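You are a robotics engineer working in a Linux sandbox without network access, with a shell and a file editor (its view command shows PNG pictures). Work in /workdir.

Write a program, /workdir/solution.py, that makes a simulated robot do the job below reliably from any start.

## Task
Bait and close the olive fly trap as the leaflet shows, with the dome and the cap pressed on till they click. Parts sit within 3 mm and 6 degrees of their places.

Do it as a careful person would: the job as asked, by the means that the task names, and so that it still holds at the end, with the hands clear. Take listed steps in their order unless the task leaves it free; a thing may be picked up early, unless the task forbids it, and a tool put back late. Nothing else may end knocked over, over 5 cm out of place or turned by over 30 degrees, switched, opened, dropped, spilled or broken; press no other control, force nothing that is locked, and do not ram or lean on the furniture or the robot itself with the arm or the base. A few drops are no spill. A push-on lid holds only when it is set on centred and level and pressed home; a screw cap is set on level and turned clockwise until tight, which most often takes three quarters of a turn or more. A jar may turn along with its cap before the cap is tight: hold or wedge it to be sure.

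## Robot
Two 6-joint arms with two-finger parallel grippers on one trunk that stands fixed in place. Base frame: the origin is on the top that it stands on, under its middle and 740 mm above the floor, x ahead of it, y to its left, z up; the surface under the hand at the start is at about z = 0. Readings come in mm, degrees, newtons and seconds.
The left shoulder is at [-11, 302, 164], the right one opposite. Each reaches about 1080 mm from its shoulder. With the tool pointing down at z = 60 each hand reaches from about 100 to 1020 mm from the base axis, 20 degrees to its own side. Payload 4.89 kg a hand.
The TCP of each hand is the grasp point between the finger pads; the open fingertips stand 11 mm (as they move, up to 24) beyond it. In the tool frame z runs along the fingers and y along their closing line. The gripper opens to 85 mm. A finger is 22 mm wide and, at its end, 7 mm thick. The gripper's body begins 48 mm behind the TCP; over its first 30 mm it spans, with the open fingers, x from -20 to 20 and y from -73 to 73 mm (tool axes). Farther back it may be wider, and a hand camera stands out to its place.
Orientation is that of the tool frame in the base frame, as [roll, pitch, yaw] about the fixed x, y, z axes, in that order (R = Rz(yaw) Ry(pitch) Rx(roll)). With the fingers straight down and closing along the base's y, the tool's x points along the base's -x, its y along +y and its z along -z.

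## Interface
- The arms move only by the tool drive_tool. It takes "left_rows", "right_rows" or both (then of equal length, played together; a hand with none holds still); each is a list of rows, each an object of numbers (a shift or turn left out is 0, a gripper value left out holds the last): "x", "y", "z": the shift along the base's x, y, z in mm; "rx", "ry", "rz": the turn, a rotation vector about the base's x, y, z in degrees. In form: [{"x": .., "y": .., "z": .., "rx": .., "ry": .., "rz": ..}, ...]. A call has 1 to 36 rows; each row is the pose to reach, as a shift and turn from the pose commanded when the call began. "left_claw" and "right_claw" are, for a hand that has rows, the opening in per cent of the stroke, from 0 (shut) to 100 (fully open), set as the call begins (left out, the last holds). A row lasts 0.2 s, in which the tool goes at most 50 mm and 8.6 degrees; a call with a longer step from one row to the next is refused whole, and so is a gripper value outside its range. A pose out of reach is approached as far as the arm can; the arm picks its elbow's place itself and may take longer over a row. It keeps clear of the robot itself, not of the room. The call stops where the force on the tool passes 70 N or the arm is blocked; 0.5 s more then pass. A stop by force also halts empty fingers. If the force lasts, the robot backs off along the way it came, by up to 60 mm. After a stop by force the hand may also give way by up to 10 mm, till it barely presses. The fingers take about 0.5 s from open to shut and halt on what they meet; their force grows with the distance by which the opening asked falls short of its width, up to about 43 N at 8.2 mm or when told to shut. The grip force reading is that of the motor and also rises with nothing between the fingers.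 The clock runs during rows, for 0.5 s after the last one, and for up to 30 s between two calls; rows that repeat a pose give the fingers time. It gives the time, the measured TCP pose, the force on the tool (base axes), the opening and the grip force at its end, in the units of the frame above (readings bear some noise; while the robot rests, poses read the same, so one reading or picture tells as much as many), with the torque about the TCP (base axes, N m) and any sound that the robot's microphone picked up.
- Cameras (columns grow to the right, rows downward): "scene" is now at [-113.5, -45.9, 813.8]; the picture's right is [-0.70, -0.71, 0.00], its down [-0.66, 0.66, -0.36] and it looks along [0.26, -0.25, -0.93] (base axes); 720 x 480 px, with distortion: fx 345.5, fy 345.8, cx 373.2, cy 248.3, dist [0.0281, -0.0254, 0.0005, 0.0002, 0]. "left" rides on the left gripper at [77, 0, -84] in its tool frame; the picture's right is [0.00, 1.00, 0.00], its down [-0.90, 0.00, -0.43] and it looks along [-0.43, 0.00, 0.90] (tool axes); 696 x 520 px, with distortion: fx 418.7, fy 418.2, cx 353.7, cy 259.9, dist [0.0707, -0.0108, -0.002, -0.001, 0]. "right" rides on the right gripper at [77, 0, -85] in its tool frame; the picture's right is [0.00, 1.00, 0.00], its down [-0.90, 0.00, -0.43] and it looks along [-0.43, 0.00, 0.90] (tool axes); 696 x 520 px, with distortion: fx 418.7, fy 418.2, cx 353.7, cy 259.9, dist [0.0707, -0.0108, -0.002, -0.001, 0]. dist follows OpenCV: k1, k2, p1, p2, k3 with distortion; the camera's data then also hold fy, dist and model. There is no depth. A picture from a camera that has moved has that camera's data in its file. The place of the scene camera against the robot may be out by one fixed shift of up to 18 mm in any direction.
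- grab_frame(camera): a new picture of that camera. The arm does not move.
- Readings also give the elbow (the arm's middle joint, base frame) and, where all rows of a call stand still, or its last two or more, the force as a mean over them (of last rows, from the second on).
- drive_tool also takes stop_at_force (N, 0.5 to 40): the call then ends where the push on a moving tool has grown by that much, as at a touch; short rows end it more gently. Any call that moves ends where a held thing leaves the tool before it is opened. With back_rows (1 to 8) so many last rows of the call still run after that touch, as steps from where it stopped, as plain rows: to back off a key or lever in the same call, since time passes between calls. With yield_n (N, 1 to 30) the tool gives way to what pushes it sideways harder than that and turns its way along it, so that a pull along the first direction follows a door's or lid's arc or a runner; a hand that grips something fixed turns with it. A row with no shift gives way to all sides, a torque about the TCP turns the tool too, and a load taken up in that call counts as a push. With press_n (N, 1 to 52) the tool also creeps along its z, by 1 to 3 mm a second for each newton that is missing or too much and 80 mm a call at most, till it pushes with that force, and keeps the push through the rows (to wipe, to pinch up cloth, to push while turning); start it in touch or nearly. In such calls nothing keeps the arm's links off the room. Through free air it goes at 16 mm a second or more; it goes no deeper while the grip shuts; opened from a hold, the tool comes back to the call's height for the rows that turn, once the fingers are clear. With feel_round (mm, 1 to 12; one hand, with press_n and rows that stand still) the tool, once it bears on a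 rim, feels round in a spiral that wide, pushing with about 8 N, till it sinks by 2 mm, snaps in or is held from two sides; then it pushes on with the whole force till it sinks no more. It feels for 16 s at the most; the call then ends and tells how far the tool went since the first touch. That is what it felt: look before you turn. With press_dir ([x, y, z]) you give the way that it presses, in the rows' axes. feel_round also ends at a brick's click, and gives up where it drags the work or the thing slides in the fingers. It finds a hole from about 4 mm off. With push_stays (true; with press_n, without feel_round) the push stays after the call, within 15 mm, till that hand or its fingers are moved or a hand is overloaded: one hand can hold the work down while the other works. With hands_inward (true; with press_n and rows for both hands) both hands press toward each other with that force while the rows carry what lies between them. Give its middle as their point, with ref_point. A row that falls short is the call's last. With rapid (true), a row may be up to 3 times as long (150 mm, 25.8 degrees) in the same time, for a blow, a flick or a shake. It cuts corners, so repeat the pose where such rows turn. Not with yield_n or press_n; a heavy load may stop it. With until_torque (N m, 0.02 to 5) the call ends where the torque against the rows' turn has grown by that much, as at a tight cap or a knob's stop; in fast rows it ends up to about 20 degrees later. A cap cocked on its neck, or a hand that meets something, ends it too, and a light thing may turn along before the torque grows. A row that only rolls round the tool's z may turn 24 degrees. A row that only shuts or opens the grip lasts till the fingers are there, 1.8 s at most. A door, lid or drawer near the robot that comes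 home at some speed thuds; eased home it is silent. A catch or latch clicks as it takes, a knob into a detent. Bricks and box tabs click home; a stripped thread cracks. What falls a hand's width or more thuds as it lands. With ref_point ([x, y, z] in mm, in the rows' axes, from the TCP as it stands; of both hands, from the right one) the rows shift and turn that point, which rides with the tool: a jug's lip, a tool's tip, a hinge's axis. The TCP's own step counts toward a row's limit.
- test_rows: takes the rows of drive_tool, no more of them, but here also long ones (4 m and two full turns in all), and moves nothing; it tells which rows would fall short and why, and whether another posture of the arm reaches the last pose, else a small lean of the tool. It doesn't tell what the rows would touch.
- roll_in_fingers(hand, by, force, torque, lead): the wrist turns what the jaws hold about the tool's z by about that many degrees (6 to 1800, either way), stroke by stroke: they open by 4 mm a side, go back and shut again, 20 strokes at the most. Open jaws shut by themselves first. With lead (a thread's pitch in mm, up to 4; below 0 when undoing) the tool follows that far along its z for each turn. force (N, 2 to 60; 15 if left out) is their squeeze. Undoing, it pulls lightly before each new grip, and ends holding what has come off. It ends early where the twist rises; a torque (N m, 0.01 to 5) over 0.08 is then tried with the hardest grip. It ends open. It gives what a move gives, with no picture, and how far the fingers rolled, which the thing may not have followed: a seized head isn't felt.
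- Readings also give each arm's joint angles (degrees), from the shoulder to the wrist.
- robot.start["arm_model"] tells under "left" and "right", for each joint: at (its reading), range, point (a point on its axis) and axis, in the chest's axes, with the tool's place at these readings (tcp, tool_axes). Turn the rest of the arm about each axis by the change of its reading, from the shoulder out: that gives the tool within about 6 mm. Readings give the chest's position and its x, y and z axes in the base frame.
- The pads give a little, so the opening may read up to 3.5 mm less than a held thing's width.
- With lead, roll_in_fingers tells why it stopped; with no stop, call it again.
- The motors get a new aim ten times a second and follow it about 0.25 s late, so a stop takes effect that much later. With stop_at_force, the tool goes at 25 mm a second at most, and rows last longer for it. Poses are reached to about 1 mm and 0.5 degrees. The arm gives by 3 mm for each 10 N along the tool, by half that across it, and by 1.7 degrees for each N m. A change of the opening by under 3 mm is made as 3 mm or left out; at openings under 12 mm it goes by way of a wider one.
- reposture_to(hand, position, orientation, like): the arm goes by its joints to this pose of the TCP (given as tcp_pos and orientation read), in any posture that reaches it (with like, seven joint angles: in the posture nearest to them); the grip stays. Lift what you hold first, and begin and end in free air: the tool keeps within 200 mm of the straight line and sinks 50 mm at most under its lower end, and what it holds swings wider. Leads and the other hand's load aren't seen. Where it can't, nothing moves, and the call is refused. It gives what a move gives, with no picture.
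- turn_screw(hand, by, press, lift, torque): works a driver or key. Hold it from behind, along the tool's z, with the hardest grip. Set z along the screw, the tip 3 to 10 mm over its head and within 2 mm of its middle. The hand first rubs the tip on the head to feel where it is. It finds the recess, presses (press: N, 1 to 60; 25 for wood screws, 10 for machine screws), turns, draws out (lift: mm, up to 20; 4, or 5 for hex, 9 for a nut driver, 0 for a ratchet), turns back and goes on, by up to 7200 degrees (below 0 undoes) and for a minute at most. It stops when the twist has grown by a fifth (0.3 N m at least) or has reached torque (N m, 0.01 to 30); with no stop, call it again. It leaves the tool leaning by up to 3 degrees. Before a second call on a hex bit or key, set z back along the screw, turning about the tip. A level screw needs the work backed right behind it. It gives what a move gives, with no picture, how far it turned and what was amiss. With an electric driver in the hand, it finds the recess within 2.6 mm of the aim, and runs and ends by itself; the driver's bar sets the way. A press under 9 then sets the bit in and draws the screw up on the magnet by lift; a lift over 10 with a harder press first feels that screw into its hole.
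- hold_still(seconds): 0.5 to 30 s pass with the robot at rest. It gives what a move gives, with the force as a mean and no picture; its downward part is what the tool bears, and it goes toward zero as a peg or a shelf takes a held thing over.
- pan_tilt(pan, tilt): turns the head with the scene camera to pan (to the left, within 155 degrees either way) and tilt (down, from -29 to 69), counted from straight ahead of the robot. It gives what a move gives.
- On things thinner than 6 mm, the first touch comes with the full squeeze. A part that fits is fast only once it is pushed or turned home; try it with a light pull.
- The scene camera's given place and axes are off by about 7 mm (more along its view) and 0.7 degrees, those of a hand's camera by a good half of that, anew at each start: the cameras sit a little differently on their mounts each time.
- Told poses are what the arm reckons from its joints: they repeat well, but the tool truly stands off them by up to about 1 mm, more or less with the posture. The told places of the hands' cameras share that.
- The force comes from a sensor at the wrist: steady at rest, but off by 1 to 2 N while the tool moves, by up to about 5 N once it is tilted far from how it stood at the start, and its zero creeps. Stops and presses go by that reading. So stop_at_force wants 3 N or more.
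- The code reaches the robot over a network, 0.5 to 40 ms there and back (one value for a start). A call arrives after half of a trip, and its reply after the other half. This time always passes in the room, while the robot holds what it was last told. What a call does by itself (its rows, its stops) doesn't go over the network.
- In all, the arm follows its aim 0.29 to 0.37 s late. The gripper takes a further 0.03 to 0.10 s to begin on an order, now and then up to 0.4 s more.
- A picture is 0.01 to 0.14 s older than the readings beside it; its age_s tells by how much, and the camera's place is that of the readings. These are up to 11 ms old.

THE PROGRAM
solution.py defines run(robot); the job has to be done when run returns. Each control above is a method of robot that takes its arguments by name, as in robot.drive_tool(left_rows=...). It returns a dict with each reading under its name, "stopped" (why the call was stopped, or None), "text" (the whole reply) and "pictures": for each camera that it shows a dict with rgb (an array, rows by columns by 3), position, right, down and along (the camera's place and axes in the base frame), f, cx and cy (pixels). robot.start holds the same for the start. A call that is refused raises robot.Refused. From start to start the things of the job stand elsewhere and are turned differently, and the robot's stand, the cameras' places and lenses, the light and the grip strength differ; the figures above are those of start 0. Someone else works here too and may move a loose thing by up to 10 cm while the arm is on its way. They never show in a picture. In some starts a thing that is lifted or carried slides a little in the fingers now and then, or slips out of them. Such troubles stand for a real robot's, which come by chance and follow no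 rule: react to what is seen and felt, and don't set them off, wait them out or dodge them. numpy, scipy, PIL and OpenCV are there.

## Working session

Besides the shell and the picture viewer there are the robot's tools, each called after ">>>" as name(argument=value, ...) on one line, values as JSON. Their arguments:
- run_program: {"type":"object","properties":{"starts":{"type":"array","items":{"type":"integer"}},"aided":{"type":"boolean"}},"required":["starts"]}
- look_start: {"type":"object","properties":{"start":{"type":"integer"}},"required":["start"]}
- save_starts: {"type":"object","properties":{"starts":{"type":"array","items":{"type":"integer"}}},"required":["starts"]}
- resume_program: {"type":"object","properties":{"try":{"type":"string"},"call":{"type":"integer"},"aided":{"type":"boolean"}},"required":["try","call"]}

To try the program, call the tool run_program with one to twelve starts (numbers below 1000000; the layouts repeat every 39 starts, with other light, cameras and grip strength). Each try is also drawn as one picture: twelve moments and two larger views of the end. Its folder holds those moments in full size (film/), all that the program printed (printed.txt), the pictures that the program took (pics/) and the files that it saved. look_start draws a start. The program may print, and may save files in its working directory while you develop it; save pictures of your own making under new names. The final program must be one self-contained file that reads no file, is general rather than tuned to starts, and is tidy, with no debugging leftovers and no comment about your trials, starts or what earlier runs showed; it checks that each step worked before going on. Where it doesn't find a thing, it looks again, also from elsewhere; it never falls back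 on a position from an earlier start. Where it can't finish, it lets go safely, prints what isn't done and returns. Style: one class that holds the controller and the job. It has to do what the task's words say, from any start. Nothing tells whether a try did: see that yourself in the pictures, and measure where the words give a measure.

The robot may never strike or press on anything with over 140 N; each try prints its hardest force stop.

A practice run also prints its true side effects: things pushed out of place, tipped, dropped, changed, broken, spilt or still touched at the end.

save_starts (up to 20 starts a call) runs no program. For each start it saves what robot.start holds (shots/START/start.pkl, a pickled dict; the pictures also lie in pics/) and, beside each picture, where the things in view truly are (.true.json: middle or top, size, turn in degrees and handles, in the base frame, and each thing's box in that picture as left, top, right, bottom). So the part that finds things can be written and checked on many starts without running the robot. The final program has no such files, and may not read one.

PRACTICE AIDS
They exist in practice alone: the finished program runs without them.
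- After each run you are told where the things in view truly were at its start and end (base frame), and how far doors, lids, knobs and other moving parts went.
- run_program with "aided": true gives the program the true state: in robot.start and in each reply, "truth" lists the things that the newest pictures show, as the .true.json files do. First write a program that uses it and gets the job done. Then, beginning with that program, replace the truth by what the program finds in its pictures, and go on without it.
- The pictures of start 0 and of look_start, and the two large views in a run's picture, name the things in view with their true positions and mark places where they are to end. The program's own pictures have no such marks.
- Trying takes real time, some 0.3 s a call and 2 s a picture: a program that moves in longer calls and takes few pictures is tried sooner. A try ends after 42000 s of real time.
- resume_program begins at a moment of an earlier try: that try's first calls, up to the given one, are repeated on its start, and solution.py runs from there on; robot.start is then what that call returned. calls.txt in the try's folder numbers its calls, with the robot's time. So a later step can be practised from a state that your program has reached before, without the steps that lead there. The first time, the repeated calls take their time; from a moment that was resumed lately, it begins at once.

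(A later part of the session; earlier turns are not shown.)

```bash
cd /workdir; cat dev/tab.txt; cat dev/e7.py; cat dev/sheet.py; cat dev/crop.py
```

```text
0 L [560.0, -37.3, 316.8] [180.0, 0.0, 180.0] R [653.4, -281.7, 272.7] [-179.9, 0.1, 180.0] [-44.7, 68.8] [-113.5  -45.9  813.8]
      bait tablet [143.0, -243.0, 11.0] [20.0, 20.0, 22.0] 36.0 0
      bait tablet [253.0, -178.0, 11.0] [20.0, 20.0, 22.0] 36.0 0
      clear trap dome [278.0, -382.0, 48.0] [134.0, 133.0, 95.0] 21.0 0
      fly trap bowl [334.0, -50.0, 22.0] [133.0, 131.0, 43.0] 142.0 0
      hanger cap [320.0, -224.0, 29.0] [53.0, 53.0, 58.0] -138.0 0
      leaflet [488.0, 72.0, 133.0] [420.0, 193.0, 265.0] -45.0 0
      lure basket [182.0, 41.0, 19.0] [42.0, 42.0, 38.0] 4.0 0
      scent lure [409.0, -154.0, 22.0] [20.0, 20.0, 44.0] -167.0 0
      taped carton of refills [806.0, -269.0, 55.0] [260.0, 180.0, 110.0] -50.0 0
1 L [554.1, -89.6, 277.0] [180.0, 0.0, 180.0] R [424.5, -463.9, 297.2] [-180.0, 0.0, -180.0] [-16.7, 60.2] [-83.9 -22.8 824.7]
      bait tablet [118.0, -126.0, 11.0] [20.0, 20.0, 22.0] 131.0 0
      bait tablet [141.0, -169.0, 11.0] [20.0, 20.0, 22.0] 11.0 0
      bait tablet [341.0, -85.0, 11.0] [20.0, 20.0, 22.0] 168.0 0
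      clear trap dome [500.0, -229.0, 48.0] [134.0, 133.0, 95.0] -73.0 0
      fly trap bowl [272.0, -279.0, 22.0] [133.0, 131.0, 43.0] -80.0 0
      hanger cap [435.0, -409.0, 29.0] [53.0, 53.0, 58.0] -172.0 0
      leaflet [542.0, 41.0, 133.0] [420.0, 193.0, 265.0] -46.0 0
      lure basket [186.0, -43.0, 19.0] [42.0, 42.0, 38.0] 110.0 0
      scent lure [363.0, -194.0, 22.0] [20.0, 20.0, 44.0] 5.0 0
      taped carton of refills [806.0, -269.0, 55.0] [260.0, 180.0, 110.0] -50.0 0
2 L [474.4, -25.6, 281.4] [180.0, 0.1, -180.0] R [462.9, -462.0, 289.2] [-180.0, 0.1, 179.8] [-16.7, 61.9] [-86.5 -22.1 822.3]
      bait tablet [304.0, 68.0, 11.0] [20.0, 20.0, 22.0] 32.0 0
      bait tablet [399.0, -79.0, 11.0] [20.0, 20.0, 22.0] 108.0 0
      bait tablet [439.0, -130.0, 11.0] [20.0, 20.0, 22.0] -176.0 0
      clear trap dome [249.0, -240.0, 48.0] [134.0, 133.0, 95.0] 118.0 0
      coil of garden wire [630.0, 200.0, 10.0] [208.0, 208.0, 20.0] -90.0 0
      fly trap bowl [436.0, -254.0, 22.0] [133.0, 131.0, 43.0] -85.0 0
      hanger cap [296.0, -455.0, 29.0] [53.0, 53.0, 58.0] 116.0 0
      leaflet [645.0, -202.0, 133.0] [420.0, 193.0, 265.0] -90.0 0
      lure basket [254.0, -67.0, 19.0] [42.0, 42.0, 38.0] 109.0 0
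      scent lure [348.0, -41.0, 22.0] [20.0, 20.0, 44.0] 30.0 0
      taped carton of refills [630.0, -610.0, 55.0] [260.0, 180.0, 110.0] -95.0 0
3 L [568.8, 403.2, 332.9] [180.0, 0.0, 179.9] R [546.4, -127.9, 305.3] [179.9, 0.1, 179.9] [-13.8, 66.9] [-93.3 -16.4 816. ]
      bait tablet [308.0, 60.0, 11.0] [20.0, 20.0, 22.0] 122.0 0
      bait tablet [359.0, 159.0, 11.0] [20.0, 20.0, 22.0] -39.0 0
      bait tablet [368.0, 291.0, 11.0] [20.0, 20.0, 22.0] -122.0 0
      clear trap dome [142.0, -185.0, 48.0] [134.0, 133.0, 95.0] 105.0 0
      coil of garden wire [630.0, 400.0, 10.0] [208.0, 208.0, 20.0] -90.0 0
      fly trap bowl [153.0, 30.0, 22.0] [133.0, 131.0, 43.0] -101.0 0
      hanger cap [379.0, -292.0, 29.0] [53.0, 53.0, 58.0] -53.0 0
      leaflet [656.0, -24.0, 133.0] [420.0, 193.0, 265.0] -91.0 0
      lure basket [318.0, 232.0, 19.0] [42.0, 42.0, 38.0] 44.0 0
      scent lure [340.0, -74.0, 22.0] [20.0, 20.0, 44.0] 109.0 0
      taped carton of refills [630.0, -410.0, 55.0] [260.0, 180.0, 110.0] -95.0 0
4 L [474.0, -25.6, 279.5] [180.0, 0.0, 180.0] R [381.2, -562.4, 260.4] [-179.9, 0.0, 180.0] [-20.9, 64.9] [-92.8 -25.6 818.4]
      bait tablet [5.0, -121.0, 11.0] [20.0, 20.0, 22.0] -37.0 0
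      bait tablet [102.0, -177.0, 11.0] [20.0, 20.0, 22.0] -143.0 0
      bait tablet [260.0, 60.0, 11.0] [20.0, 20.0, 22.0] 95.0 0
      clear trap dome [419.0, -130.0, 48.0] [134.0, 133.0, 95.0] -3.0 0
      fly trap bowl [242.0, -217.0, 22.0] [133.0, 131.0, 43.0] -54.0 0
      hanger cap [440.0, -444.0, 29.0] [53.0, 53.0, 58.0] -165.0 0
      leaflet [536.0, 42.0, 133.0] [420.0, 193.0, 265.0] -45.0 0
      lure basket [248.0, -12.0, 19.0] [42.0, 42.0, 38.0] -153.0 0
      scent lure [383.0, -324.0, 22.0] [20.0, 20.0, 44.0] 16.0 0
5 L [561.1, 2.1, 339.7] [-180.0, 0.0, 180.0] R [411.8, -457.4, 350.9] [-180.0, 0.0, 180.0] [-21.5, 62.7] [-89.7 -27.7 821.2]
      bait tablet [224.0, -188.0, 11.0] [20.0, 20.0, 22.0] 81.0 0
      bait tablet [247.0, -18.0, 11.0] [20.0, 20.0, 22.0] 135.0 0
      bait tablet [322.0, -215.0, 11.0] [20.0, 20.0, 22.0] -56.0 0
      clear trap dome [344.0, -473.0, 48.0] [134.0, 133.0, 95.0] -90.0 0
      coil of garden wire [630.0, 200.0, 10.0] [208.0, 208.0, 20.0] -90.0 0
      fly trap bowl [243.0, 108.0, 22.0] [133.0, 131.0, 43.0] 177.0 0
      hanger cap [443.0, -328.0, 29.0] [53.0, 53.0, 58.0] 17.0 0
      leaflet [658.0, -194.0, 133.0] [420.0, 193.0, 265.0] -88.0 0
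      lure basket [376.0, -177.0, 19.0] [42.0, 42.0, 38.0] 1.0 0
      taped carton of refills [630.0, -610.0, 55.0] [260.0, 180.0, 110.0] -95.0 0
6 L [532.1, 499.9, 272.3] [-180.0, 0.0, 179.9] R [474.6, 17.9, 257.3] [-180.0, 0.0, -180.0] [11.3, 63.4] [-87.1  14.6 820.4]
      bait tablet [78.0, 108.0, 11.0] [20.0, 20.0, 22.0] 15.0 0
      bait tablet [273.0, 199.0, 11.0] [20.0, 20.0, 22.0] -52.0 0
      bait tablet [326.0, 225.0, 11.0] [20.0, 20.0, 22.0] 92.0 0
      clear trap dome [139.0, -160.0, 48.0] [134.0, 133.0, 95.0] -10.0 0
      coil of garden wire [630.0, 500.0, 10.0] [208.0, 208.0, 20.0] -90.0 0
      fly trap bowl [190.0, 85.0, 22.0] [133.0, 131.0, 43.0] -95.0 0
      hanger cap [293.0, -214.0, 29.0] [53.0, 53.0, 58.0] 100.0 0
      leaflet [628.0, 122.0, 133.0] [420.0, 193.0, 265.0] -84.0 0
      lure basket [299.0, 314.0, 19.0] [42.0, 42.0, 38.0] 75.0 0
      scent lure [196.0, -53.0, 22.0] [20.0, 20.0, 44.0] 112.0 0
      taped carton of refills [630.0, -310.0, 55.0] [260.0, 180.0, 110.0] -95.0 0
7 L [561.1, 7.6, 320.5] [180.0, 0.0, -180.0] R [441.9, -495.2, 329.2] [180.0, 0.0, 179.9] [-30.4, 59.8] [-91.  -40.5 825.1]
      bait tablet [203.0, -213.0, 11.0] [20.0, 20.0, 22.0] 169.0 0
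      bait tablet [301.0, -124.0, 11.0] [20.0, 20.0, 22.0] -174.0 0
      bait tablet [337.0, 158.0, 11.0] [20.0, 20.0, 22.0] 15.0 0
      clear trap dome [219.0, -369.0, 48.0] [134.0, 133.0, 95.0] 45.0 0
      coil of garden wire [630.0, 300.0, 10.0] [208.0, 208.0, 20.0] -90.0 0
      fly trap bowl [454.0, -215.0, 22.0] [133.0, 131.0, 43.0] 78.0 0
      hanger cap [446.0, -402.0, 29.0] [53.0, 53.0, 58.0] 90.0 0
      leaflet [657.0, -115.0, 133.0] [420.0, 193.0, 265.0] -87.0 0
      lure basket [269.0, -40.0, 19.0] [42.0, 42.0, 38.0] -178.0 0
      scent lure [246.0, -161.0, 22.0] [20.0, 20.0, 44.0] 94.0 0
      taped carton of refills [630.0, -510.0, 55.0] [260.0, 180.0, 110.0] -95.0 0
8 L [466.0, -91.3, 298.6] [-180.0, 0.1, -179.9] R [358.0, -505.1, 260.1] [180.0, 0.1, -179.9] [-12.8, 65.8] [-91.2 -15.6 817.3]
      bait tablet [115.0, 81.0, 11.0] [20.0, 20.0, 22.0] -24.0 0
      bait tablet [125.0, -116.0, 11.0] [20.0, 20.0, 22.0] 89.0 0
      bait tablet [323.0, -37.0, 11.0] [20.0, 20.0, 22.0] -143.0 0
      clear trap dome [477.0, -261.0, 48.0] [134.0, 133.0, 95.0] 40.0 0
      fly trap bowl [274.0, -166.0, 22.0] [133.0, 131.0, 43.0] -111.0 0
      hanger cap [374.0, -425.0, 29.0] [53.0, 53.0, 58.0] -82.0 0
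      leaflet [496.0, 68.0, 133.0] [420.0, 193.0, 265.0] -44.0 0
      scent lure [-20.0, -188.0, 22.0] [20.0, 20.0, 44.0] -158.0 0
9 L [474.3, -21.2, 270.6] [-180.0, 0.0, -180.0] R [374.0, -514.7, 316.9] [180.0, 0.0, 180.0] [-24.5, 64.1] [-93.3 -30.4 819.5]
      bait tablet [270.0, -76.0, 11.0] [20.0, 20.0, 22.0] 63.0 0
      bait tablet [273.0, 11.0, 11.0] [20.0, 20.0, 22.0] -111.0 0
      clear trap dome [375.0, -362.0, 48.0] [134.0, 133.0, 95.0] -106.0 0
      fly trap bowl [267.0, -223.0, 22.0] [133.0, 131.0, 43.0] -42.0 0
      hanger cap [496.0, -503.0, 29.0] [53.0, 53.0, 58.0] 109.0 0
      leaflet [524.0, 13.0, 133.0] [420.0, 193.0, 265.0] -35.0 0
      lure basket [17.0, -98.0, 19.0] [42.0, 42.0, 38.0] 32.0 0
      scent lure [143.0, -50.0, 22.0] [20.0, 20.0, 44.0] -175.0 0
10 L [472.2, -44.3, 260.8] [180.0, 0.0, -180.0] R [435.9, -625.4, 249.3] [-179.9, -0.1, -179.9] [-26.9, 62.9] [-92.9 -34.  821. ]
      bait tablet [116.0, -223.0, 11.0] [20.0, 20.0, 22.0] 121.0 0
      bait tablet [190.0, -129.0, 11.0] [20.0, 20.0, 22.0] 122.0 0
      bait tablet [329.0, -251.0, 11.0] [20.0, 20.0, 22.0] 163.0 0
      clear trap dome [542.0, -496.0, 48.0] [134.0, 133.0, 95.0] 23.0 0
      fly trap bowl [229.0, -12.0, 22.0] [133.0, 131.0, 43.0] 56.0 0
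      hanger cap [596.0, -333.0, 29.0] [53.0, 53.0, 58.0] -178.0 0
      leaflet [553.0, 31.0, 133.0] [420.0, 193.0, 265.0] -45.0 0
      lure basket [3.0, -129.0, 19.0] [42.0, 42.0, 38.0] 40.0 0
      scent lure [335.0, -194.0, 22.0] [20.0, 20.0, 44.0] -10.0 0
11 L [558.7, -50.0, 308.7] [-180.0, 0.0, 180.0] R [410.8, -510.4, 294.6] [180.0, -0.1, 179.8] [-31.0, 60.8] [-92.7 -40.3 823.8]
      bait tablet [138.0, -295.0, 11.0] [20.0, 20.0, 22.0] -109.0 0
      bait tablet [174.0, -32.0, 11.0] [20.0, 20.0, 22.0] 13.0 0
      bait tablet [194.0, -91.0, 11.0] [20.0, 20.0, 22.0] -137.0 0
      clear trap dome [328.0, -385.0, 48.0] [134.0, 133.0, 95.0] 148.0 0
      fly trap bowl [270.0, -166.0, 22.0] [133.0, 131.0, 43.0] -35.0 0
      hanger cap [609.0, -292.0, 29.0] [53.0, 53.0, 58.0] -135.0 0
      leaflet [516.0, 39.0, 133.0] [420.0, 193.0, 265.0] -40.0 0
      lure basket [100.0, -174.0, 19.0] [42.0, 42.0, 38.0] -127.0 0
      scent lure [451.0, -291.0, 22.0] [20.0, 20.0, 44.0] -8.0 0
      taped carton of refills [806.0, -269.0, 55.0] [260.0, 180.0, 110.0] -50.0 0
12 L [539.3, 563.8, 275.5] [-180.0, 0.0, -180.0] R [385.4, 48.4, 351.4] [-180.0, 0.0, 179.9] [9.4, 65.4] [-89.8  11.6 817.7]
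      bait tablet [146.0, 138.0, 11.0] [20.0, 20.0, 22.0] 102.0 0
      bait tablet [258.0, 310.0, 11.0] [20.0, 20.0, 22.0] -10.0 0
      bait tablet [295.0, 400.0, 11.0] [20.0, 20.0, 22.0] -89.0 0
      clear trap dome [169.0, -43.0, 48.0] [134.0, 133.0, 95.0] 149.0 0
      coil of garden wire [630.0, 600.0, 10.0] [208.0, 208.0, 20.0] -90.0 0
      fly trap bowl [384.0, 281.0, 22.0] [133.0, 131.0, 43.0] -129.0 0
      hanger cap [311.0, -169.0, 29.0] [53.0, 53.0, 58.0] -154.0 0
      leaflet [659.0, 218.0, 133.0] [420.0, 193.0, 265.0] -91.0 0
      lure basket [117.0, 226.0, 19.0] [42.0, 42.0, 38.0] -114.0 0
      scent lure [201.0, 122.0, 22.0] [20.0, 20.0, 44.0] 10.0 0
13 L [474.6, -4.3, 325.8] [-179.9, 0.0, 180.0] R [458.8, -649.7, 272.3] [179.9, 0.0, -179.9] [-21.0, 63.6] [-90.9 -26.6 820. ]
      bait tablet [-3.0, -259.0, 11.0] [20.0, 20.0, 22.0] 178.0 0
      bait tablet [254.0, -175.0, 11.0] [20.0, 20.0, 22.0] 129.0 0
      bait tablet [361.0, -33.0, 11.0] [20.0, 20.0, 22.0] -11.0 0
      clear trap dome [447.0, -278.0, 48.0] [134.0, 133.0, 95.0] -137.0 0
      fly trap bowl [298.0, -383.0, 22.0] [133.0, 131.0, 43.0] 26.0 0
      hanger cap [433.0, -456.0, 29.0] [53.0, 53.0, 58.0] -151.0 0
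      leaflet [539.0, -18.0, 133.0] [420.0, 193.0, 265.0] -45.0 0
      lure basket [263.0, 28.0, 19.0] [42.0, 42.0, 38.0] -145.0 0
      scent lure [219.0, -137.0, 22.0] [20.0, 20.0, 44.0] -4.0 0
14 L [388.3, -7.6, 350.3] [-180.0, -0.1, 179.9] R [453.5, -643.2, 289.1] [180.0, 0.0, 180.0] [-27.9, 63.8] [-94.8 -34.6 819.8]
      bait tablet [25.0, -137.0, 11.0] [20.0, 20.0, 22.0] -103.0 0
      bait tablet [148.0, -230.0, 11.0] [20.0, 20.0, 22.0] 96.0 0
      bait tablet [334.0, -44.0, 11.0] [20.0, 20.0, 22.0] -97.0 0
      clear trap dome [339.0, -419.0, 48.0] [134.0, 133.0, 95.0] -166.0 0
      fly trap bowl [423.0, -184.0, 22.0] [133.0, 131.0, 43.0] 144.0 0
      hanger cap [248.0, -199.0, 29.0] [53.0, 53.0, 58.0] -134.0 0
      leaflet [519.0, 21.0, 133.0] [420.0, 193.0, 265.0] -44.0 0
      lure basket [243.0, -300.0, 19.0] [42.0, 42.0, 38.0] -35.0 0
      scent lure [119.0, -186.0, 22.0] [20.0, 20.0, 44.0] -55.0 0
15 L [465.7, -90.3, 309.4] [180.0, 0.0, -180.0] R [378.1, -510.0, 268.9] [-180.0, 0.0, 180.0] [-29.5, 62.6] [-94.2 -37.3 821.3]
      bait tablet [50.0, -196.0, 11.0] [20.0, 20.0, 22.0] -47.0 0
      bait tablet [149.0, -118.0, 11.0] [20.0, 20.0, 22.0] 95.0 0
      bait tablet [376.0, -92.0, 11.0] [20.0, 20.0, 22.0] -83.0 0
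      clear trap dome [263.0, -274.0, 48.0] [134.0, 133.0, 95.0] 127.0 0
      fly trap bowl [489.0, -221.0, 22.0] [133.0, 131.0, 43.0] 117.0 0
      hanger cap [569.0, -391.0, 29.0] [53.0, 53.0, 58.0] 135.0 0
      leaflet [514.0, 62.0, 133.0] [420.0, 193.0, 265.0] -44.0 0
      lure basket [78.0, -94.0, 19.0] [42.0, 42.0, 38.0] 99.0 0
      scent lure [229.0, -12.0, 22.0] [20.0, 20.0, 44.0] -129.0 0
16 L [387.5, -30.7, 337.6] [180.0, 0.0, 180.0] R [422.8, -515.8, 352.9] [-179.9, 0.1, -180.0] [-28.5, 60.9] [-91.1 -37.4 823.7]
      bait tablet [195.0, -124.0, 11.0] [20.0, 20.0, 22.0] -4.0 0
      bait tablet [250.0, -77.0, 11.0] [20.0, 20.0, 22.0] -38.0 0
      clear trap dome [409.0, -168.0, 48.0] [134.0, 133.0, 95.0] 155.0 0
      fly trap bowl [318.0, -425.0, 22.0] [133.0, 131.0, 43.0] -96.0 0
      hanger cap [443.0, -331.0, 29.0] [53.0, 53.0, 58.0] 49.0 0
      leaflet [530.0, 45.0, 133.0] [420.0, 193.0, 265.0] -46.0 0
      lure basket [229.0, -201.0, 19.0] [42.0, 42.0, 38.0] 60.0 0
      scent lure [272.0, -9.0, 22.0] [20.0, 20.0, 44.0] -7.0 0
17 L [386.4, 450.4, 273.1] [-180.0, 0.0, 179.9] R [474.8, 1.7, 339.4] [-180.0, 0.0, 179.9] [20.6, 62.7] [-89.3  26.6 821.2]
      bait tablet [265.0, 381.0, 11.0] [20.0, 20.0, 22.0] 33.0 0
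      bait tablet [351.0, 308.0, 11.0] [20.0, 20.0, 22.0] -99.0 0
      bait tablet [393.0, 376.0, 11.0] [20.0, 20.0, 22.0] 157.0 0
      clear trap dome [291.0, -50.0, 48.0] [134.0, 133.0, 95.0] 178.0 0
      coil of garden wire [630.0, 600.0, 10.0] [208.0, 208.0, 20.0] -90.0 0
      fly trap bowl [193.0, 193.0, 22.0] [133.0, 131.0, 43.0] -169.0 0
      hanger cap [375.0, 240.0, 29.0] [53.0, 53.0, 58.0] 29.0 0
      leaflet [606.0, 254.0, 133.0] [420.0, 193.0, 265.0] -78.0 0
      lure basket [292.0, 482.0, 19.0] [42.0, 42.0, 38.0] 163.0 0
      taped carton of refills [630.0, -210.0, 55.0] [260.0, 180.0, 110.0] -95.0 0
18 L [474.5, -20.1, 298.8] [180.0, 0.0, 180.0] R [432.1, -535.3, 303.1] [-179.8, -0.1, -179.8] [-30.1, 62.2] [-93.9 -38.2 822. ]
      bait tablet [49.0, -127.0, 11.0] [20.0, 20.0, 22.0] 148.0 0
      bait tablet [124.0, -31.0, 11.0] [20.0, 20.0, 22.0] 148.0 0
      bait tablet [312.0, -60.0, 11.0] [20.0, 20.0, 22.0] -87.0 0
      clear trap dome [429.0, -306.0, 48.0] [134.0, 133.0, 95.0] -141.0 0
      fly trap bowl [260.0, -216.0, 22.0] [133.0, 131.0, 43.0] -40.0 0
      hanger cap [473.0, -463.0, 29.0] [53.0, 53.0, 58.0] -96.0 0
      leaflet [495.0, 32.0, 133.0] [420.0, 193.0, 265.0] -48.0 0
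      lure basket [210.0, -88.0, 19.0] [42.0, 42.0, 38.0] 81.0 0
      scent lure [122.0, -99.0, 22.0] [20.0, 20.0, 44.0] -99.0 0
19 L [386.7, -36.1, 331.2] [180.0, 0.0, 180.0] R [397.3, -453.7, 257.8] [-180.0, 0.0, 179.9] [-37.4, 62.0] [-99.1 -46.5 822.2]
      bait tablet [358.0, -327.0, 11.0] [20.0, 20.0, 22.0] 18.0 0
      bait tablet [397.0, -154.0, 11.0] [20.0, 20.0, 22.0] -17.0 0
< truncated lines 204-258 >
...] -155.0 0
      bait tablet [80.0, -224.0, 11.0] [20.0, 20.0, 22.0] 124.0 0
      bait tablet [155.0, -23.0, 11.0] [20.0, 20.0, 22.0] 101.0 0
      clear trap dome [391.0, -142.0, 48.0] [134.0, 133.0, 95.0] 128.0 0
      fly trap bowl [265.0, -306.0, 22.0] [133.0, 131.0, 43.0] 14.0 0
      hanger cap [535.0, -260.0, 29.0] [53.0, 53.0, 58.0] 159.0 0
      leaflet [504.0, 35.0, 133.0] [420.0, 193.0, 265.0] -45.0 0
      lure basket [196.0, -107.0, 19.0] [42.0, 42.0, 38.0] 146.0 0
      scent lure [69.0, -90.0, 22.0] [20.0, 20.0, 44.0] -33.0 0
26 L [382.8, -63.1, 291.7] [180.0, 0.0, 179.9] R [653.4, -282.0, 271.7] [-180.0, 0.0, -180.0] [-40.3, 57.9] [-96.7 -53.6 828. ]
      bait tablet [153.0, -108.0, 11.0] [20.0, 20.0, 22.0] 68.0 0
      bait tablet [288.0, -95.0, 11.0] [20.0, 20.0, 22.0] 129.0 0
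      clear trap dome [485.0, -370.0, 48.0] [134.0, 133.0, 95.0] -107.0 0
      fly trap bowl [242.0, -204.0, 22.0] [133.0, 131.0, 43.0] 34.0 0
      hanger cap [386.0, -267.0, 29.0] [53.0, 53.0, 58.0] 117.0 0
      leaflet [473.0, 63.0, 133.0] [420.0, 193.0, 265.0] -52.0 0
      lure basket [397.0, -151.0, 19.0] [42.0, 42.0, 38.0] 79.0 0
      scent lure [134.0, -54.0, 22.0] [20.0, 20.0, 44.0] 66.0 0
      taped carton of refills [806.0, -269.0, 55.0] [260.0, 180.0, 110.0] -50.0 0
27 L [471.5, -53.7, 253.6] [180.0, 0.0, -180.0] R [382.2, -521.8, 355.7] [180.0, 0.0, -180.0] [-23.4, 66.7] [-96.8 -27.4 816.2]
      bait tablet [77.0, -222.0, 11.0] [20.0, 20.0, 22.0] -174.0 0
      bait tablet [211.0, -53.0, 11.0] [20.0, 20.0, 22.0] -103.0 0
      bait tablet [249.0, -29.0, 11.0] [20.0, 20.0, 22.0] 106.0 0
      clear trap dome [390.0, -103.0, 48.0] [134.0, 133.0, 95.0] 41.0 0
      fly trap bowl [190.0, -301.0, 22.0] [133.0, 131.0, 43.0] 0.0 0
      hanger cap [316.0, -437.0, 29.0] [53.0, 53.0, 58.0] 127.0 0
      leaflet [509.0, 45.0, 133.0] [420.0, 193.0, 265.0] -46.0 0
      lure basket [49.0, -76.0, 19.0] [42.0, 42.0, 38.0] 81.0 0
      scent lure [199.0, -139.0, 22.0] [20.0, 20.0, 44.0] -26.0 0
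      taped carton of refills [806.0, -269.0, 55.0] [260.0, 180.0, 110.0] -50.0 0
28 L [469.5, -68.3, 257.1] [-180.0, 0.0, 180.0] R [382.6, -553.7, 309.5] [-179.9, 0.0, 180.0] [-29.4, 61.8] [-93.  -37.9 822.5]
      bait tablet [61.0, -237.0, 11.0] [20.0, 20.0, 22.0] 141.0 0
      bait tablet [174.0, 16.0, 11.0] [20.0, 20.0, 22.0] 143.0 0
      bait tablet [289.0, -144.0, 11.0] [20.0, 20.0, 22.0] 148.0 0
      clear trap dome [397.0, -359.0, 48.0] [134.0, 133.0, 95.0] -169.0 0
      fly trap bowl [193.0, -283.0, 22.0] [133.0, 131.0, 43.0] 40.0 0
      hanger cap [523.0, -281.0, 29.0] [53.0, 53.0, 58.0] -57.0 0
      leaflet [503.0, 11.0, 133.0] [420.0, 193.0, 265.0] -56.0 0
      lure basket [335.0, -225.0, 19.0] [42.0, 42.0, 38.0] -93.0 0
      scent lure [184.0, -74.0, 22.0] [20.0, 20.0, 44.0] -10.0 0
      taped carton of refills [806.0, -269.0, 55.0] [260.0, 180.0, 110.0] -50.0 0
29 L [471.6, -54.7, 260.7] [-180.0, 0.0, -180.0] R [500.9, -598.5, 345.1] [-179.9, 0.0, 180.0] [-20.4, 58.6] [-83.2 -28.5 826.8]
      bait tablet [156.0, -140.0, 11.0] [20.0, 20.0, 22.0] 43.0 0
      bait tablet [279.0, 4.0, 11.0] [20.0, 20.0, 22.0] 14.0 0
      bait tablet [408.0, -272.0, 11.0] [20.0, 20.0, 22.0] 139.0 0
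      clear trap dome [354.0, -393.0, 48.0] [134.0, 133.0, 95.0] -134.0 0
      fly trap bowl [260.0, -180.0, 22.0] [133.0, 131.0, 43.0] 138.0 0
      hanger cap [605.0, -454.0, 29.0] [53.0, 53.0, 58.0] 57.0 0
      leaflet [492.0, 7.0, 133.0] [420.0, 193.0, 265.0] -44.0 0
      lure basket [412.0, -156.0, 19.0] [42.0, 42.0, 38.0] -39.0 0
      scent lure [372.0, -118.0, 22.0] [20.0, 20.0, 44.0] -28.0 0
      taped carton of refills [806.0, -269.0, 55.0] [260.0, 180.0, 110.0] -50.0 0
30 L [466.4, -87.0, 267.2] [180.0, 0.0, -180.0] R [311.6, -783.8, 341.8] [-179.9, 0.1, -179.9] [-44.8, 61.0] [-104.5  -55.1  823.5]
      bait tablet [164.0, -322.0, 11.0] [20.0, 20.0, 22.0] -119.0 0
      bait tablet [186.0, -37.0, 11.0] [20.0, 20.0, 22.0] -163.0 0
      bait tablet [235.0, 26.0, 11.0] [20.0, 20.0, 22.0] -138.0 0
      clear trap dome [281.0, -362.0, 48.0] [134.0, 133.0, 95.0] -100.0 0
      coil of garden wire [630.0, 200.0, 10.0] [208.0, 208.0, 20.0] -90.0 0
      fly trap bowl [356.0, -160.0, 22.0] [133.0, 131.0, 43.0] -106.0 0
      hanger cap [408.0, -453.0, 29.0] [53.0, 53.0, 58.0] 108.0 0
      leaflet [632.0, -230.0, 133.0] [420.0, 193.0, 265.0] -89.0 0
      lure basket [225.0, -247.0, 19.0] [42.0, 42.0, 38.0] -93.0 0
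      scent lure [85.0, -258.0, 22.0] [20.0, 20.0, 44.0] -21.0 0
31 L [560.1, -29.9, 311.8] [180.0, 0.0, -180.0] R [402.8, -620.4, 334.6] [180.0, -0.2, 180.0] [-41.6, 68.8] [-111.1  -43.5  813.8]
      bait tablet [40.0, -196.0, 11.0] [20.0, 20.0, 22.0] 72.0 0
      bait tablet [156.0, 14.0, 11.0] [20.0, 20.0, 22.0] 98.0 0
      bait tablet [188.0, -295.0, 11.0] [20.0, 20.0, 22.0] -160.0 0
      clear trap dome [487.0, -341.0, 48.0] [134.0, 133.0, 95.0] 137.0 0
      fly trap bowl [291.0, -245.0, 22.0] [133.0, 131.0, 43.0] -134.0 0
      hanger cap [340.0, -403.0, 29.0] [53.0, 53.0, 58.0] -58.0 0
      leaflet [559.0, 0.0, 133.0] [420.0, 193.0, 265.0] -46.0 0
      lure basket [381.0, -153.0, 19.0] [42.0, 42.0, 38.0] 134.0 0
      taped carton of refills [806.0, -269.0, 55.0] [260.0, 180.0, 110.0] -50.0 0
32 L [387.4, -31.7, 341.2] [-180.0, 0.0, -180.0] R [482.4, -647.4, 333.7] [-179.9, 0.1, 180.0] [-29.5, 62.7] [-94.4 -37.1 821.2]
      bait tablet [178.0, 75.0, 11.0] [20.0, 20.0, 22.0] -173.0 0
      bait tablet [297.0, 33.0, 11.0] [20.0, 20.0, 22.0] -29.0 0
      bait tablet [346.0, -25.0, 11.0] [20.0, 20.0, 22.0] 146.0 0
      clear trap dome [267.0, -397.0, 48.0] [134.0, 133.0, 95.0] -177.0 0
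      fly trap bowl [204.0, -210.0, 22.0] [133.0, 131.0, 43.0] -65.0 0
      hanger cap [368.0, -563.0, 29.0] [53.0, 53.0, 58.0] 13.0 0
      leaflet [625.0, -151.0, 133.0] [420.0, 193.0, 265.0] -90.0 0
      lure basket [378.0, -181.0, 19.0] [42.0, 42.0, 38.0] -170.0 0
      scent lure [319.0, -68.0, 22.0] [20.0, 20.0, 44.0] -119.0 0
      taped carton of refills [630.0, -610.0, 55.0] [260.0, 180.0, 110.0] -95.0 0
33 L [466.1, -89.7, 254.9] [180.0, 0.0, -180.0] R [407.6, -457.3, 282.3] [-179.9, 0.1, -180.0] [-29.1, 62.9] [-94.4 -36.6 820.9]
      bait tablet [22.0, -210.0, 11.0] [20.0, 20.0, 22.0] -83.0 0
      bait tablet [143.0, -196.0, 11.0] [20.0, 20.0, 22.0] -150.0 0
      bait tablet [347.0, -47.0, 11.0] [20.0, 20.0, 22.0] 172.0 0
      clear trap dome [317.0, -491.0, 48.0] [134.0, 133.0, 95.0] -17.0 0
      fly trap bowl [262.0, -235.0, 22.0] [133.0, 131.0, 43.0] -39.0 0
      hanger cap [443.0, -207.0, 29.0] [53.0, 53.0, 58.0] -22.0 0
      leaflet [512.0, 16.0, 133.0] [420.0, 193.0, 265.0] -36.0 0
      lure basket [189.0, -104.0, 19.0] [42.0, 42.0, 38.0] 93.0 0
      scent lure [348.0, -354.0, 22.0] [20.0, 20.0, 44.0] -34.0 0
      taped carton of refills [806.0, -269.0, 55.0] [260.0, 180.0, 110.0] -50.0 0
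34 L [560.7, -16.6, 303.2] [-180.0, 0.1, 179.9] R [653.4, -281.9, 271.8] [180.0, 0.0, -180.0] [-18.7, 63.2] [-89.3 -24.  820.6]
      bait tablet [105.0, -135.0, 11.0] [20.0, 20.0, 22.0] -158.0 0
      bait tablet [167.0, 70.0, 11.0] [20.0, 20.0, 22.0] -121.0 0
      bait tablet [465.0, -154.0, 11.0] [20.0, 20.0, 22.0] -153.0 0
      clear trap dome [294.0, -375.0, 48.0] [134.0, 133.0, 95.0] 115.0 0
      fly trap bowl [320.0, -88.0, 22.0] [133.0, 131.0, 43.0] 68.0 0
      hanger cap [574.0, -387.0, 29.0] [53.0, 53.0, 58.0] 156.0 0
      leaflet [478.0, 64.0, 133.0] [420.0, 193.0, 265.0] -46.0 0
      lure basket [50.0, -90.0, 19.0] [42.0, 42.0, 38.0] 150.0 0
      scent lure [415.0, -243.0, 22.0] [20.0, 20.0, 44.0] 150.0 0
      taped carton of refills [806.0, -269.0, 55.0] [260.0, 180.0, 110.0] -50.0 0
35 L [467.2, -84.2, 343.4] [-180.0, 0.0, 180.0] R [371.7, -531.8, 279.6] [-180.0, 0.0, -180.0] [-24.4, 59.9] [-87.2 -33.  825.1]
      bait tablet [239.0, 48.0, 11.0] [20.0, 20.0, 22.0] 2.0 0
      bait tablet [280.0, -75.0, 11.0] [20.0, 20.0, 22.0] 43.0 0
      bait tablet [354.0, -62.0, 11.0] [20.0, 20.0, 22.0] -135.0 0
      clear trap dome [507.0, -394.0, 48.0] [134.0, 133.0, 95.0] -158.0 0
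      fly trap bowl [222.0, -215.0, 22.0] [133.0, 131.0, 43.0] -151.0 0
      hanger cap [409.0, -223.0, 29.0] [53.0, 53.0, 58.0] -145.0 0
      leaflet [477.0, 28.0, 133.0] [420.0, 193.0, 265.0] -42.0 0
      lure basket [134.0, -105.0, 19.0] [42.0, 42.0, 38.0] 44.0 0
      scent lure [152.0, 24.0, 22.0] [20.0, 20.0, 44.0] 138.0 0
36 L [470.1, -62.7, 289.2] [180.0, 0.0, 179.9] R [653.4, -282.3, 272.4] [-180.0, 0.1, -180.0] [-45.1, 61.3] [-105.2  -55.1  823.1]
      bait tablet [82.0, -116.0, 11.0] [20.0, 20.0, 22.0] 111.0 0
      bait tablet [129.0, -166.0, 11.0] [20.0, 20.0, 22.0] 135.0 0
      bait tablet [210.0, -6.0, 11.0] [20.0, 20.0, 22.0] -38.0 0
      clear trap dome [426.0, -356.0, 48.0] [134.0, 133.0, 95.0] 52.0 0
      fly trap bowl [295.0, -243.0, 22.0] [133.0, 131.0, 43.0] -140.0 0
      leaflet [496.0, 88.0, 133.0] [420.0, 193.0, 265.0] -45.0 0
      lure basket [406.0, -66.0, 19.0] [42.0, 42.0, 38.0] 101.0 0
      taped carton of refills [806.0, -269.0, 55.0] [260.0, 180.0, 110.0] -50.0 0
37 L [601.9, 493.1, 280.6] [180.0, 0.0, 180.0] R [560.5, -23.2, 329.2] [180.0, 0.0, -180.0] [-5.2, 64.1] [-87.1  -6.5 819.4]
      bait tablet [100.0, 154.0, 11.0] [20.0, 20.0, 22.0] 5.0 0
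      bait tablet [232.0, 175.0, 11.0] [20.0, 20.0, 22.0] -68.0 0
      bait tablet [365.0, 170.0, 11.0] [20.0, 20.0, 22.0] -55.0 0
      clear trap dome [466.0, -110.0, 48.0] [134.0, 133.0, 95.0] -15.0 0
      coil of garden wire [630.0, 400.0, 10.0] [208.0, 208.0, 20.0] -90.0 0
      fly trap bowl [140.0, 43.0, 22.0] [133.0, 131.0, 43.0] -5.0 0
      hanger cap [325.0, -333.0, 29.0] [53.0, 53.0, 58.0] 43.0 0
      leaflet [664.0, 37.0, 133.0] [420.0, 193.0, 265.0] -91.0 0
      lure basket [311.0, 235.0, 19.0] [42.0, 42.0, 38.0] -113.0 0
      scent lure [316.0, -85.0, 22.0] [20.0, 20.0, 44.0] -147.0 0
38 L [381.4, -74.2, 356.9] [180.0, -0.1, 180.0] R [161.6, -802.7, 336.6] [179.9, 0.0, 179.9] [-26.2, 62.7] [-92.3 -33.3 821.3]
      bait tablet [140.0, -116.0, 11.0] [20.0, 20.0, 22.0] 39.0 0
      bait tablet [234.0, -401.0, 11.0] [20.0, 20.0, 22.0] -127.0 0
      bait tablet [316.0, -22.0, 11.0] [20.0, 20.0, 22.0] -98.0 0
      clear trap dome [406.0, -283.0, 48.0] [134.0, 133.0, 95.0] 179.0 0
      fly trap bowl [208.0, -245.0, 22.0] [133.0, 131.0, 43.0] -12.0 0
      hanger cap [254.0, -519.0, 29.0] [53.0, 53.0, 58.0] 175.0 0
      leaflet [657.0, -205.0, 133.0] [420.0, 193.0, 265.0] -88.0 0
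      lure basket [137.0, -38.0, 19.0] [42.0, 42.0, 38.0] 140.0 0
      scent lure [317.0, -449.0, 22.0] [20.0, 20.0, 44.0] -169.0 0
39 L [386.0, -43.3, 302.3] [-180.0, 0.0, 180.0] R [654.0, -282.4, 272.4] [-180.0, 0.1, 180.0] [-27.5, 64.1] [-95.  -33.8 819.4]
      bait tablet [143.0, -243.0, 11.0] [20.0, 20.0, 22.0] 36.0 0
      bait tablet [176.0, -306.0, 11.0] [20.0, 20.0, 22.0] 170.0 0
      bait tablet [253.0, -178.0, 11.0] [20.0, 20.0, 22.0] 36.0 0
      clear trap dome [278.0, -382.0, 48.0] [134.0, 133.0, 95.0] 21.0 0
      fly trap bowl [334.0, -50.0, 22.0] [133.0, 131.0, 43.0] 142.0 0
      hanger cap [320.0, -224.0, 29.0] [53.0, 53.0, 58.0] -138.0 0
      leaflet [488.0, 72.0, 133.0] [420.0, 193.0, 265.0] -45.0 0
      lure basket [182.0, 41.0, 19.0] [42.0, 42.0, 38.0] 4.0 0
      scent lure [409.0, -154.0, 22.0] [20.0, 20.0, 44.0] -167.0 0
      taped carton of refills [806.0, -269.0, 55.0] [260.0, 180.0, 110.0] -50.0 0
import re
def run(robot):
    x=X(robot); h='right'
    x.move('left',[364,116,620],Rz(-28)@DOWN); x.move(h,[480,-300,300])
    def test(h,poses):
        p0,R0=x.cmd[h]; rows=[]
        for p,yaw in poses:
            rows.append(dict(zip(('x','y','z','rx','ry','rz'),map(float,np.r_[np.array(p)-p0,0,0,yaw]))))
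        r=robot.test_rows(**{h+'_rows':rows}); m=re.search(r'row (\d+)',r['text'])
        return int(m.group(1))-1 if m else None, r['text']
    for z in (30,60,110,150,200,300):
        out=[]
        for tw in (-165,-135,-105,-75,-45,0,45,75,105,135,165):
            poses=[([480,-300,z],tw/2),([480,-300,z],tw)]; rs=list(range(340,140,-6))
            for r in rs: poses.append(([60+np.sqrt(r*r-127**2),-293,z],tw))
            k,t=test(h,poses); out.append((tw,rs[k-2] if k else None))
        print('base z',z,out,t[-200:])
    for z in (30,110,200):
      for b in (-100,-60,0,50):
        out=[]
        for rel in (-90,0,90,180):
            yaw=(b+rel-60+180)%360-180+60   # rel 0: camera towards the mast
            u=np.array([np.cos(np.radians(b)),np.sin(np.radians(b))])
            poses=[([400,-100,z],yaw/2),([250,-60,z],yaw)]; rs=list(range(200,40,-5))
            if b<-30: poses[1]=([120,-140,z],yaw); rs=list(range(170,40,-5))
            for r in rs: poses.append(([*(u*r),z],yaw))
            k,t=test(h,poses); out.append((rel,rs[k-2] if k and k>1 else (k,t[28:90])))
        print('mast z',z,'bearing',b,out)
    for z in (30,110,200,300):
        rs=list(range(820,980,5)); poses=[([480,-300,z],0)]+[([60+np.sqrt(r*r-127**2),-293,z],0) for r in rs]
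        k,t=test(h,poses); print('far',z,rs[k-1],t[-160:])
    x.move('right',[480,-400,450],Rz(0)@DOWN)
    x.move('right',[350,-750,500],Rz(-60)@DOWN)
    x.move('right',[0,-850,500],Rz(-110)@DOWN)
    for pan,tilt in ((0,60),(-90,30),(-150,25),(90,30),(0,-20)):
        r=robot.pan_tilt(pan=pan,tilt=tilt); print(list(r['pictures']),r['time']); x.grab('scene')
    x.dump()
import sys,cv2,numpy as np,pickle
# sheet.py run idx,idx,.. cols [rot] [scale]
L=pickle.load(open(sys.argv[1]+'/log.pkl','rb'))
idx=[int(i) for i in sys.argv[2].split(',')] if sys.argv[2]!='all' else range(len(L))
cols=int(sys.argv[3]); rot=len(sys.argv)>4 and sys.argv[4]=='1'; sc=float(sys.argv[5]) if len(sys.argv)>5 else 1
ims=[]
for i in idx:
    im=L[i]['pic']['rgb'][:,:,::-1]
    if rot: im=im[::-1,::-1]
    im=cv2.resize(np.ascontiguousarray(im),(int(696*sc),int(520*sc)),interpolation=cv2.INTER_AREA if sc<1 else cv2.INTER_CUBIC)
    cv2.putText(im,f"{i} {L[i]['tag']}",(5,20),0,.6,(255,0,255),2); ims.append(im)
while len(ims)%cols: ims.append(ims[0]*0)
cv2.imwrite('dev/sheet.jpg',np.vstack([np.hstack(ims[i:i+cols]) for i in range(0,len(ims),cols)]),[1,93])
import sys,cv2,numpy as np,pickle
# crop.py run  idx:x0:y0:x1:y1[:rot] ... ; out dev/sheet.jpg  (each scaled to 700 high)
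L=pickle.load(open(sys.argv[1]+'/log.pkl','rb'))
ims=[]
for a in sys.argv[2:]:
    v=[int(t) for t in a.split(':')]
    im=L[v[0]]['pic']['rgb'][:,:,::-1]
    if len(v)>5: im=im[::-1,::-1]
    im=np.ascontiguousarray(im[v[2]:v[4],v[1]:v[3]])
    s=min(700/im.shape[0],800/im.shape[1])
    im=cv2.resize(im,None,fx=s,fy=s,interpolation=cv2.INTER_CUBIC)
    c=np.zeros((700,800,3),np.uint8); c[:im.shape[0],:im.shape[1]]=im[:700,:800]; ims.append(c)
if len(ims)%2: ims.append(ims[0]*0)
cv2.imwrite('dev/sheet.jpg',np.vstack([np.hstack(ims[i:i+2]) for i in range(0,len(ims),2)]),[1,93])
```

```bash
cd /workdir; python3 - <<'E'
import pickle
for r in ('005_start3','006_start3','008_start3','010_start0'):
    L=pickle.load(open(f'runs/{r}/log.pkl','rb'))
    print(r)
    for i,l in enumerate(L): print('  ',i,l['tag'],l['cam'],l['state']['right_tcp_pos'],l['state']['right_orientation'])
E
python3 dev/sheet.py runs/005_start3 0,3,8,11,14,17,20,24,26 3 0 0.75
```

```text
005_start3
   0 bowl right [152.6, 30.1, 75.2] [-179.9, 0.0, 89.8]
   1 bowl right [152.4, 30.1, 75.0] [-179.9, 0.0, -179.8]
   2 bowl right [152.3, 30.1, 74.7] [-180.0, 0.0, -89.9]
   3 bowl right [153.3, -20.0, 75.5] [-179.9, -0.2, 90.0]
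   4 bowl right [203.4, 30.0, 74.6] [-179.9, -0.3, -179.8]
   5 bowl right [152.8, 79.5, 75.2] [-179.7, -0.1, -90.1]
   6 bowl right [152.9, 30.3, 180.3] [180.0, 0.1, 120.0]
   7 bowl right [152.7, 30.3, 180.1] [179.8, 0.1, -120.0]
   8 dome right [141.4, -185.0, 125.1] [-179.9, -0.3, 90.3]
   9 dome right [141.9, -185.0, 124.9] [179.9, 0.0, -179.9]
   10 dome right [141.7, -184.9, 125.3] [179.8, 0.0, -89.9]
   11 cap right [378.8, -292.0, 85.5] [179.9, 0.1, 90.0]
   12 cap right [378.7, -291.9, 85.3] [-179.9, 0.0, 179.9]
   13 cap right [378.5, -291.5, 84.8] [-180.0, 0.0, -90.0]
   14 lure right [339.9, -73.9, 70.4] [-179.8, -0.1, 90.3]
   15 lure right [340.0, -73.8, 70.3] [-179.9, -0.1, 180.0]
   16 lure right [340.2, -73.8, 70.2] [180.0, -0.1, -90.1]
   17 basket right [318.0, 231.8, 65.2] [-179.8, 0.1, 90.1]
   18 basket right [317.8, 231.8, 64.9] [-179.8, 0.1, -179.9]
   19 basket right [317.6, 232.1, 64.6] [-179.9, 0.0, -89.9]
   20 tablet right [358.4, 159.1, 50.0] [-179.8, 0.0, 90.0]
   21 tablet right [358.8, 159.0, 50.0] [-179.9, -0.1, -179.9]
   22 tablet right [358.7, 159.1, 49.8] [-180.0, -0.1, -90.0]
   23 cap side right [377.2, -279.6, 270.1] [169.7, 47.1, -143.8]
   24 lure side right [339.5, -94.6, 104.0] [-179.7, 65.0, -89.3]
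   25 basket side right [317.9, 211.4, 104.3] [-179.6, 65.0, -89.3]
   26 bowl side right [202.6, -20.0, 104.2] [-179.6, 65.1, -44.4]
   27 dome side right [220.4, -230.4, 124.0] [179.8, 65.0, -29.9]
006_start3
   0 held right [358.8, 157.2, 115.4] [-179.9, 0.0, -120.2]
   1 over cup right [180.6, 60.1, 83.7] [179.7, 0.3, -131.6]
   2 over cup right [181.7, 60.4, 50.1] [179.9, -0.1, -131.2]
   3 released right [181.7, 60.4, 39.1] [179.9, -0.1, -131.1]
   4 after right [181.9, 60.6, 118.9] [179.9, -0.1, -131.1]
   5 held right [307.2, 57.0, 114.2] [-179.8, -0.1, -120.3]
   6 over cup right [108.4, 38.9, 83.4] [179.8, 0.3, 168.6]
   7 over cup right [109.3, 38.4, 50.6] [-179.7, 0.3, 168.6]
   8 released right [109.3, 38.4, 46.1] [-179.7, 0.3, 168.6]
   9 after right [108.9, 37.8, 125.9] [-179.7, 0.3, 168.6]
   10 held right [367.2, 288.9, 115.1] [179.8, -0.1, -119.9]
   11 over cup right [167.8, -9.6, 83.4] [-180.0, 0.0, 108.5]
   12 over cup right [167.7, -9.3, 50.4] [-179.8, -0.1, 108.9]
   13 released right [168.0, -9.1, 46.4] [-179.8, -0.1, 108.9]
   14 after right [167.5, -9.3, 126.4] [-179.9, -0.1, 108.9]
008_start3
   0 held right [142.8, -185.5, 260.2] [179.9, 0.1, -89.9]
   1 beside right [284.4, 30.1, 178.6] [179.8, 0.0, -89.8]
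   2 over right [154.2, 29.5, 178.4] [179.9, 0.1, -89.8]
   3 over right [154.5, 29.8, 156.8] [179.9, 0.0, -89.8]
   4 pressed right [154.7, 30.1, 140.3] [180.0, 0.3, -90.0]
   5 after right [154.3, 28.4, 174.8] [-180.0, -0.2, -90.0]
   6 held right [318.5, 232.6, 260.1] [-179.9, -0.1, -89.9]
   7 over right [154.7, 30.0, 202.8] [-180.0, -0.2, -89.9]
   8 after right [154.4, 29.2, 197.6] [-179.9, 0.3, -89.9]
   9 held right [339.8, -74.5, 260.4] [-180.0, 0.2, -90.0]
   10 over right [153.6, 29.2, 212.3] [179.9, 0.2, -90.0]
   11 after right [154.4, 28.6, 207.2] [179.9, 0.2, -90.0]
   12 held right [380.9, -292.5, 259.7] [-179.9, 0.1, -90.0]
   13 over right [155.0, 28.4, 201.3] [180.0, 0.1, -90.0]
   14 pressed right [155.3, 29.2, 139.0] [180.0, 0.1, -90.0]
   15 after right [155.1, 28.7, 206.6] [-179.9, 0.1, -90.0]
010_start0
   0  scene [-0.7, -849.5, 499.7] [179.8, -0.2, 69.9]
   1  scene [-0.7, -849.5, 499.7] [179.8, -0.2, 69.9]
   2  scene [-0.7, -849.5, 499.7] [179.8, -0.2, 69.9]
   3  scene [-0.7, -849.5, 499.7] [179.8, -0.2, 69.9]
   4  scene [-0.7, -849.5, 499.7] [179.8, -0.2, 69.9]
```

View /workdir/dev/sheet.jpg

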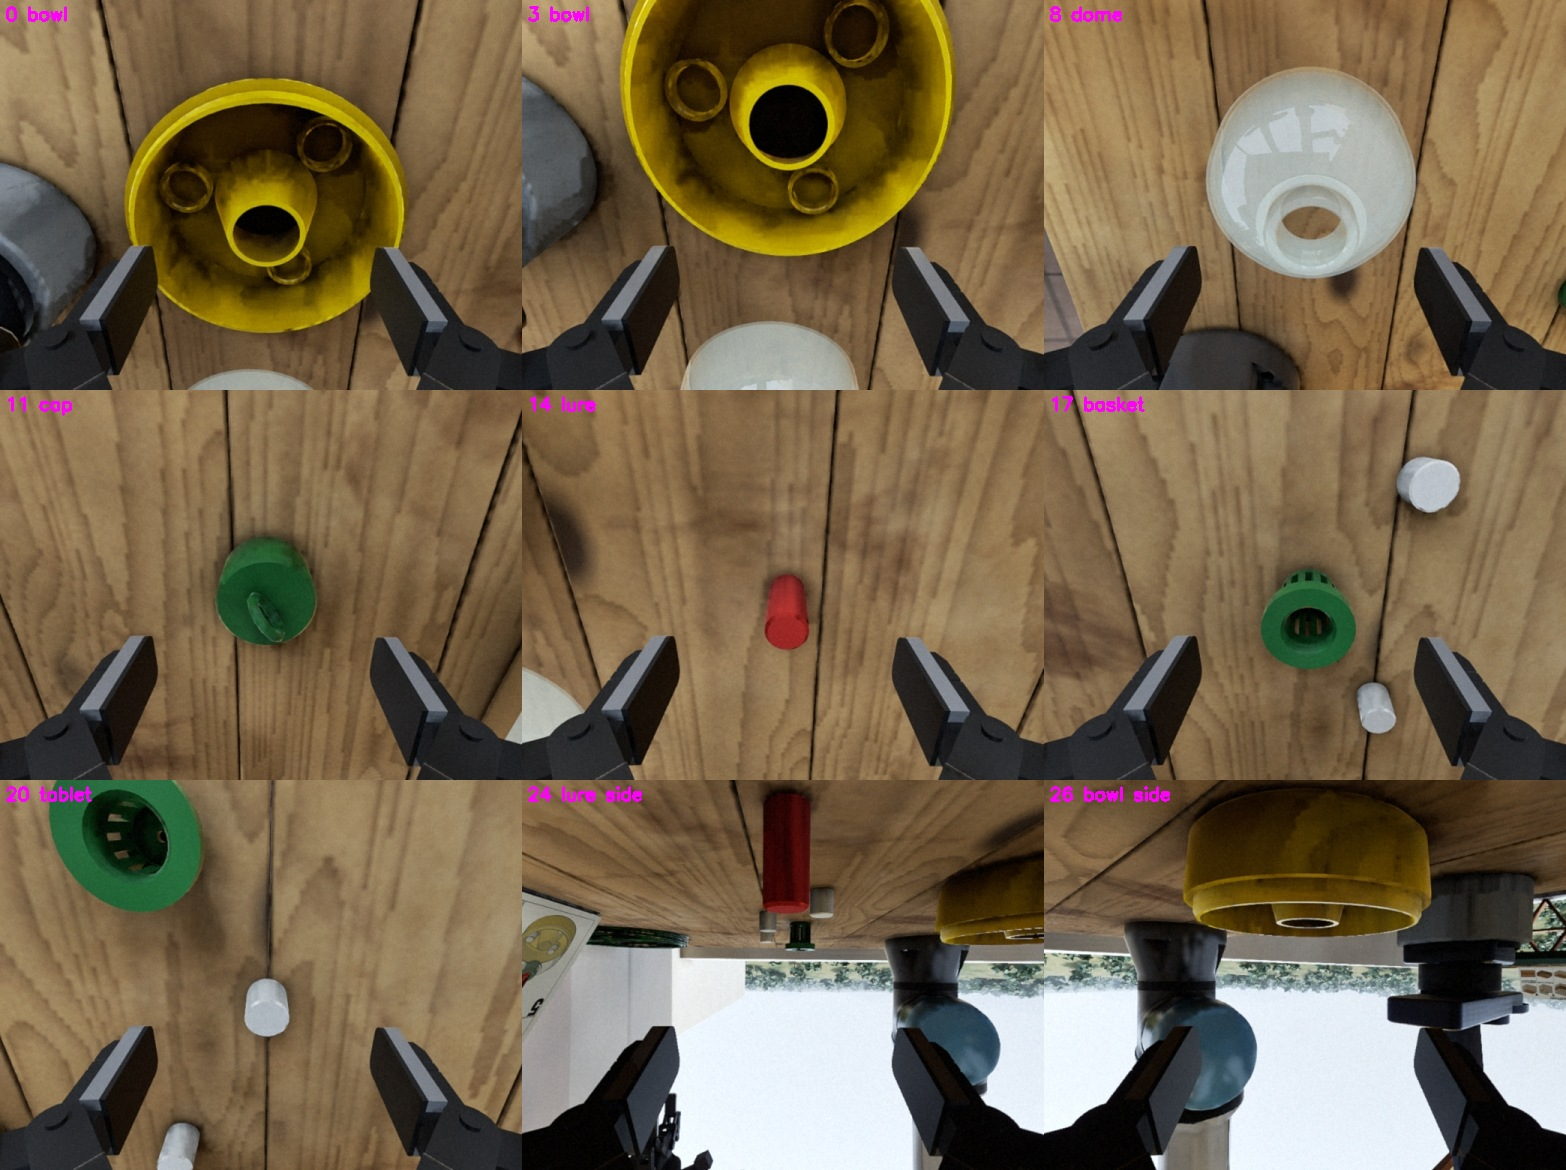

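```bash
cd /workdir; python3 dev/sheet.py runs/006_start3 0,1,2,3,4,6,9,11,14 3 0 0.75; cp dev/sheet.jpg dev/s1.jpg; python3 dev/sheet.py runs/008_start3 0,1,2,5,6,7,8,9,10,11,13,15 3 0 0.75
```

```text
(no output)
```

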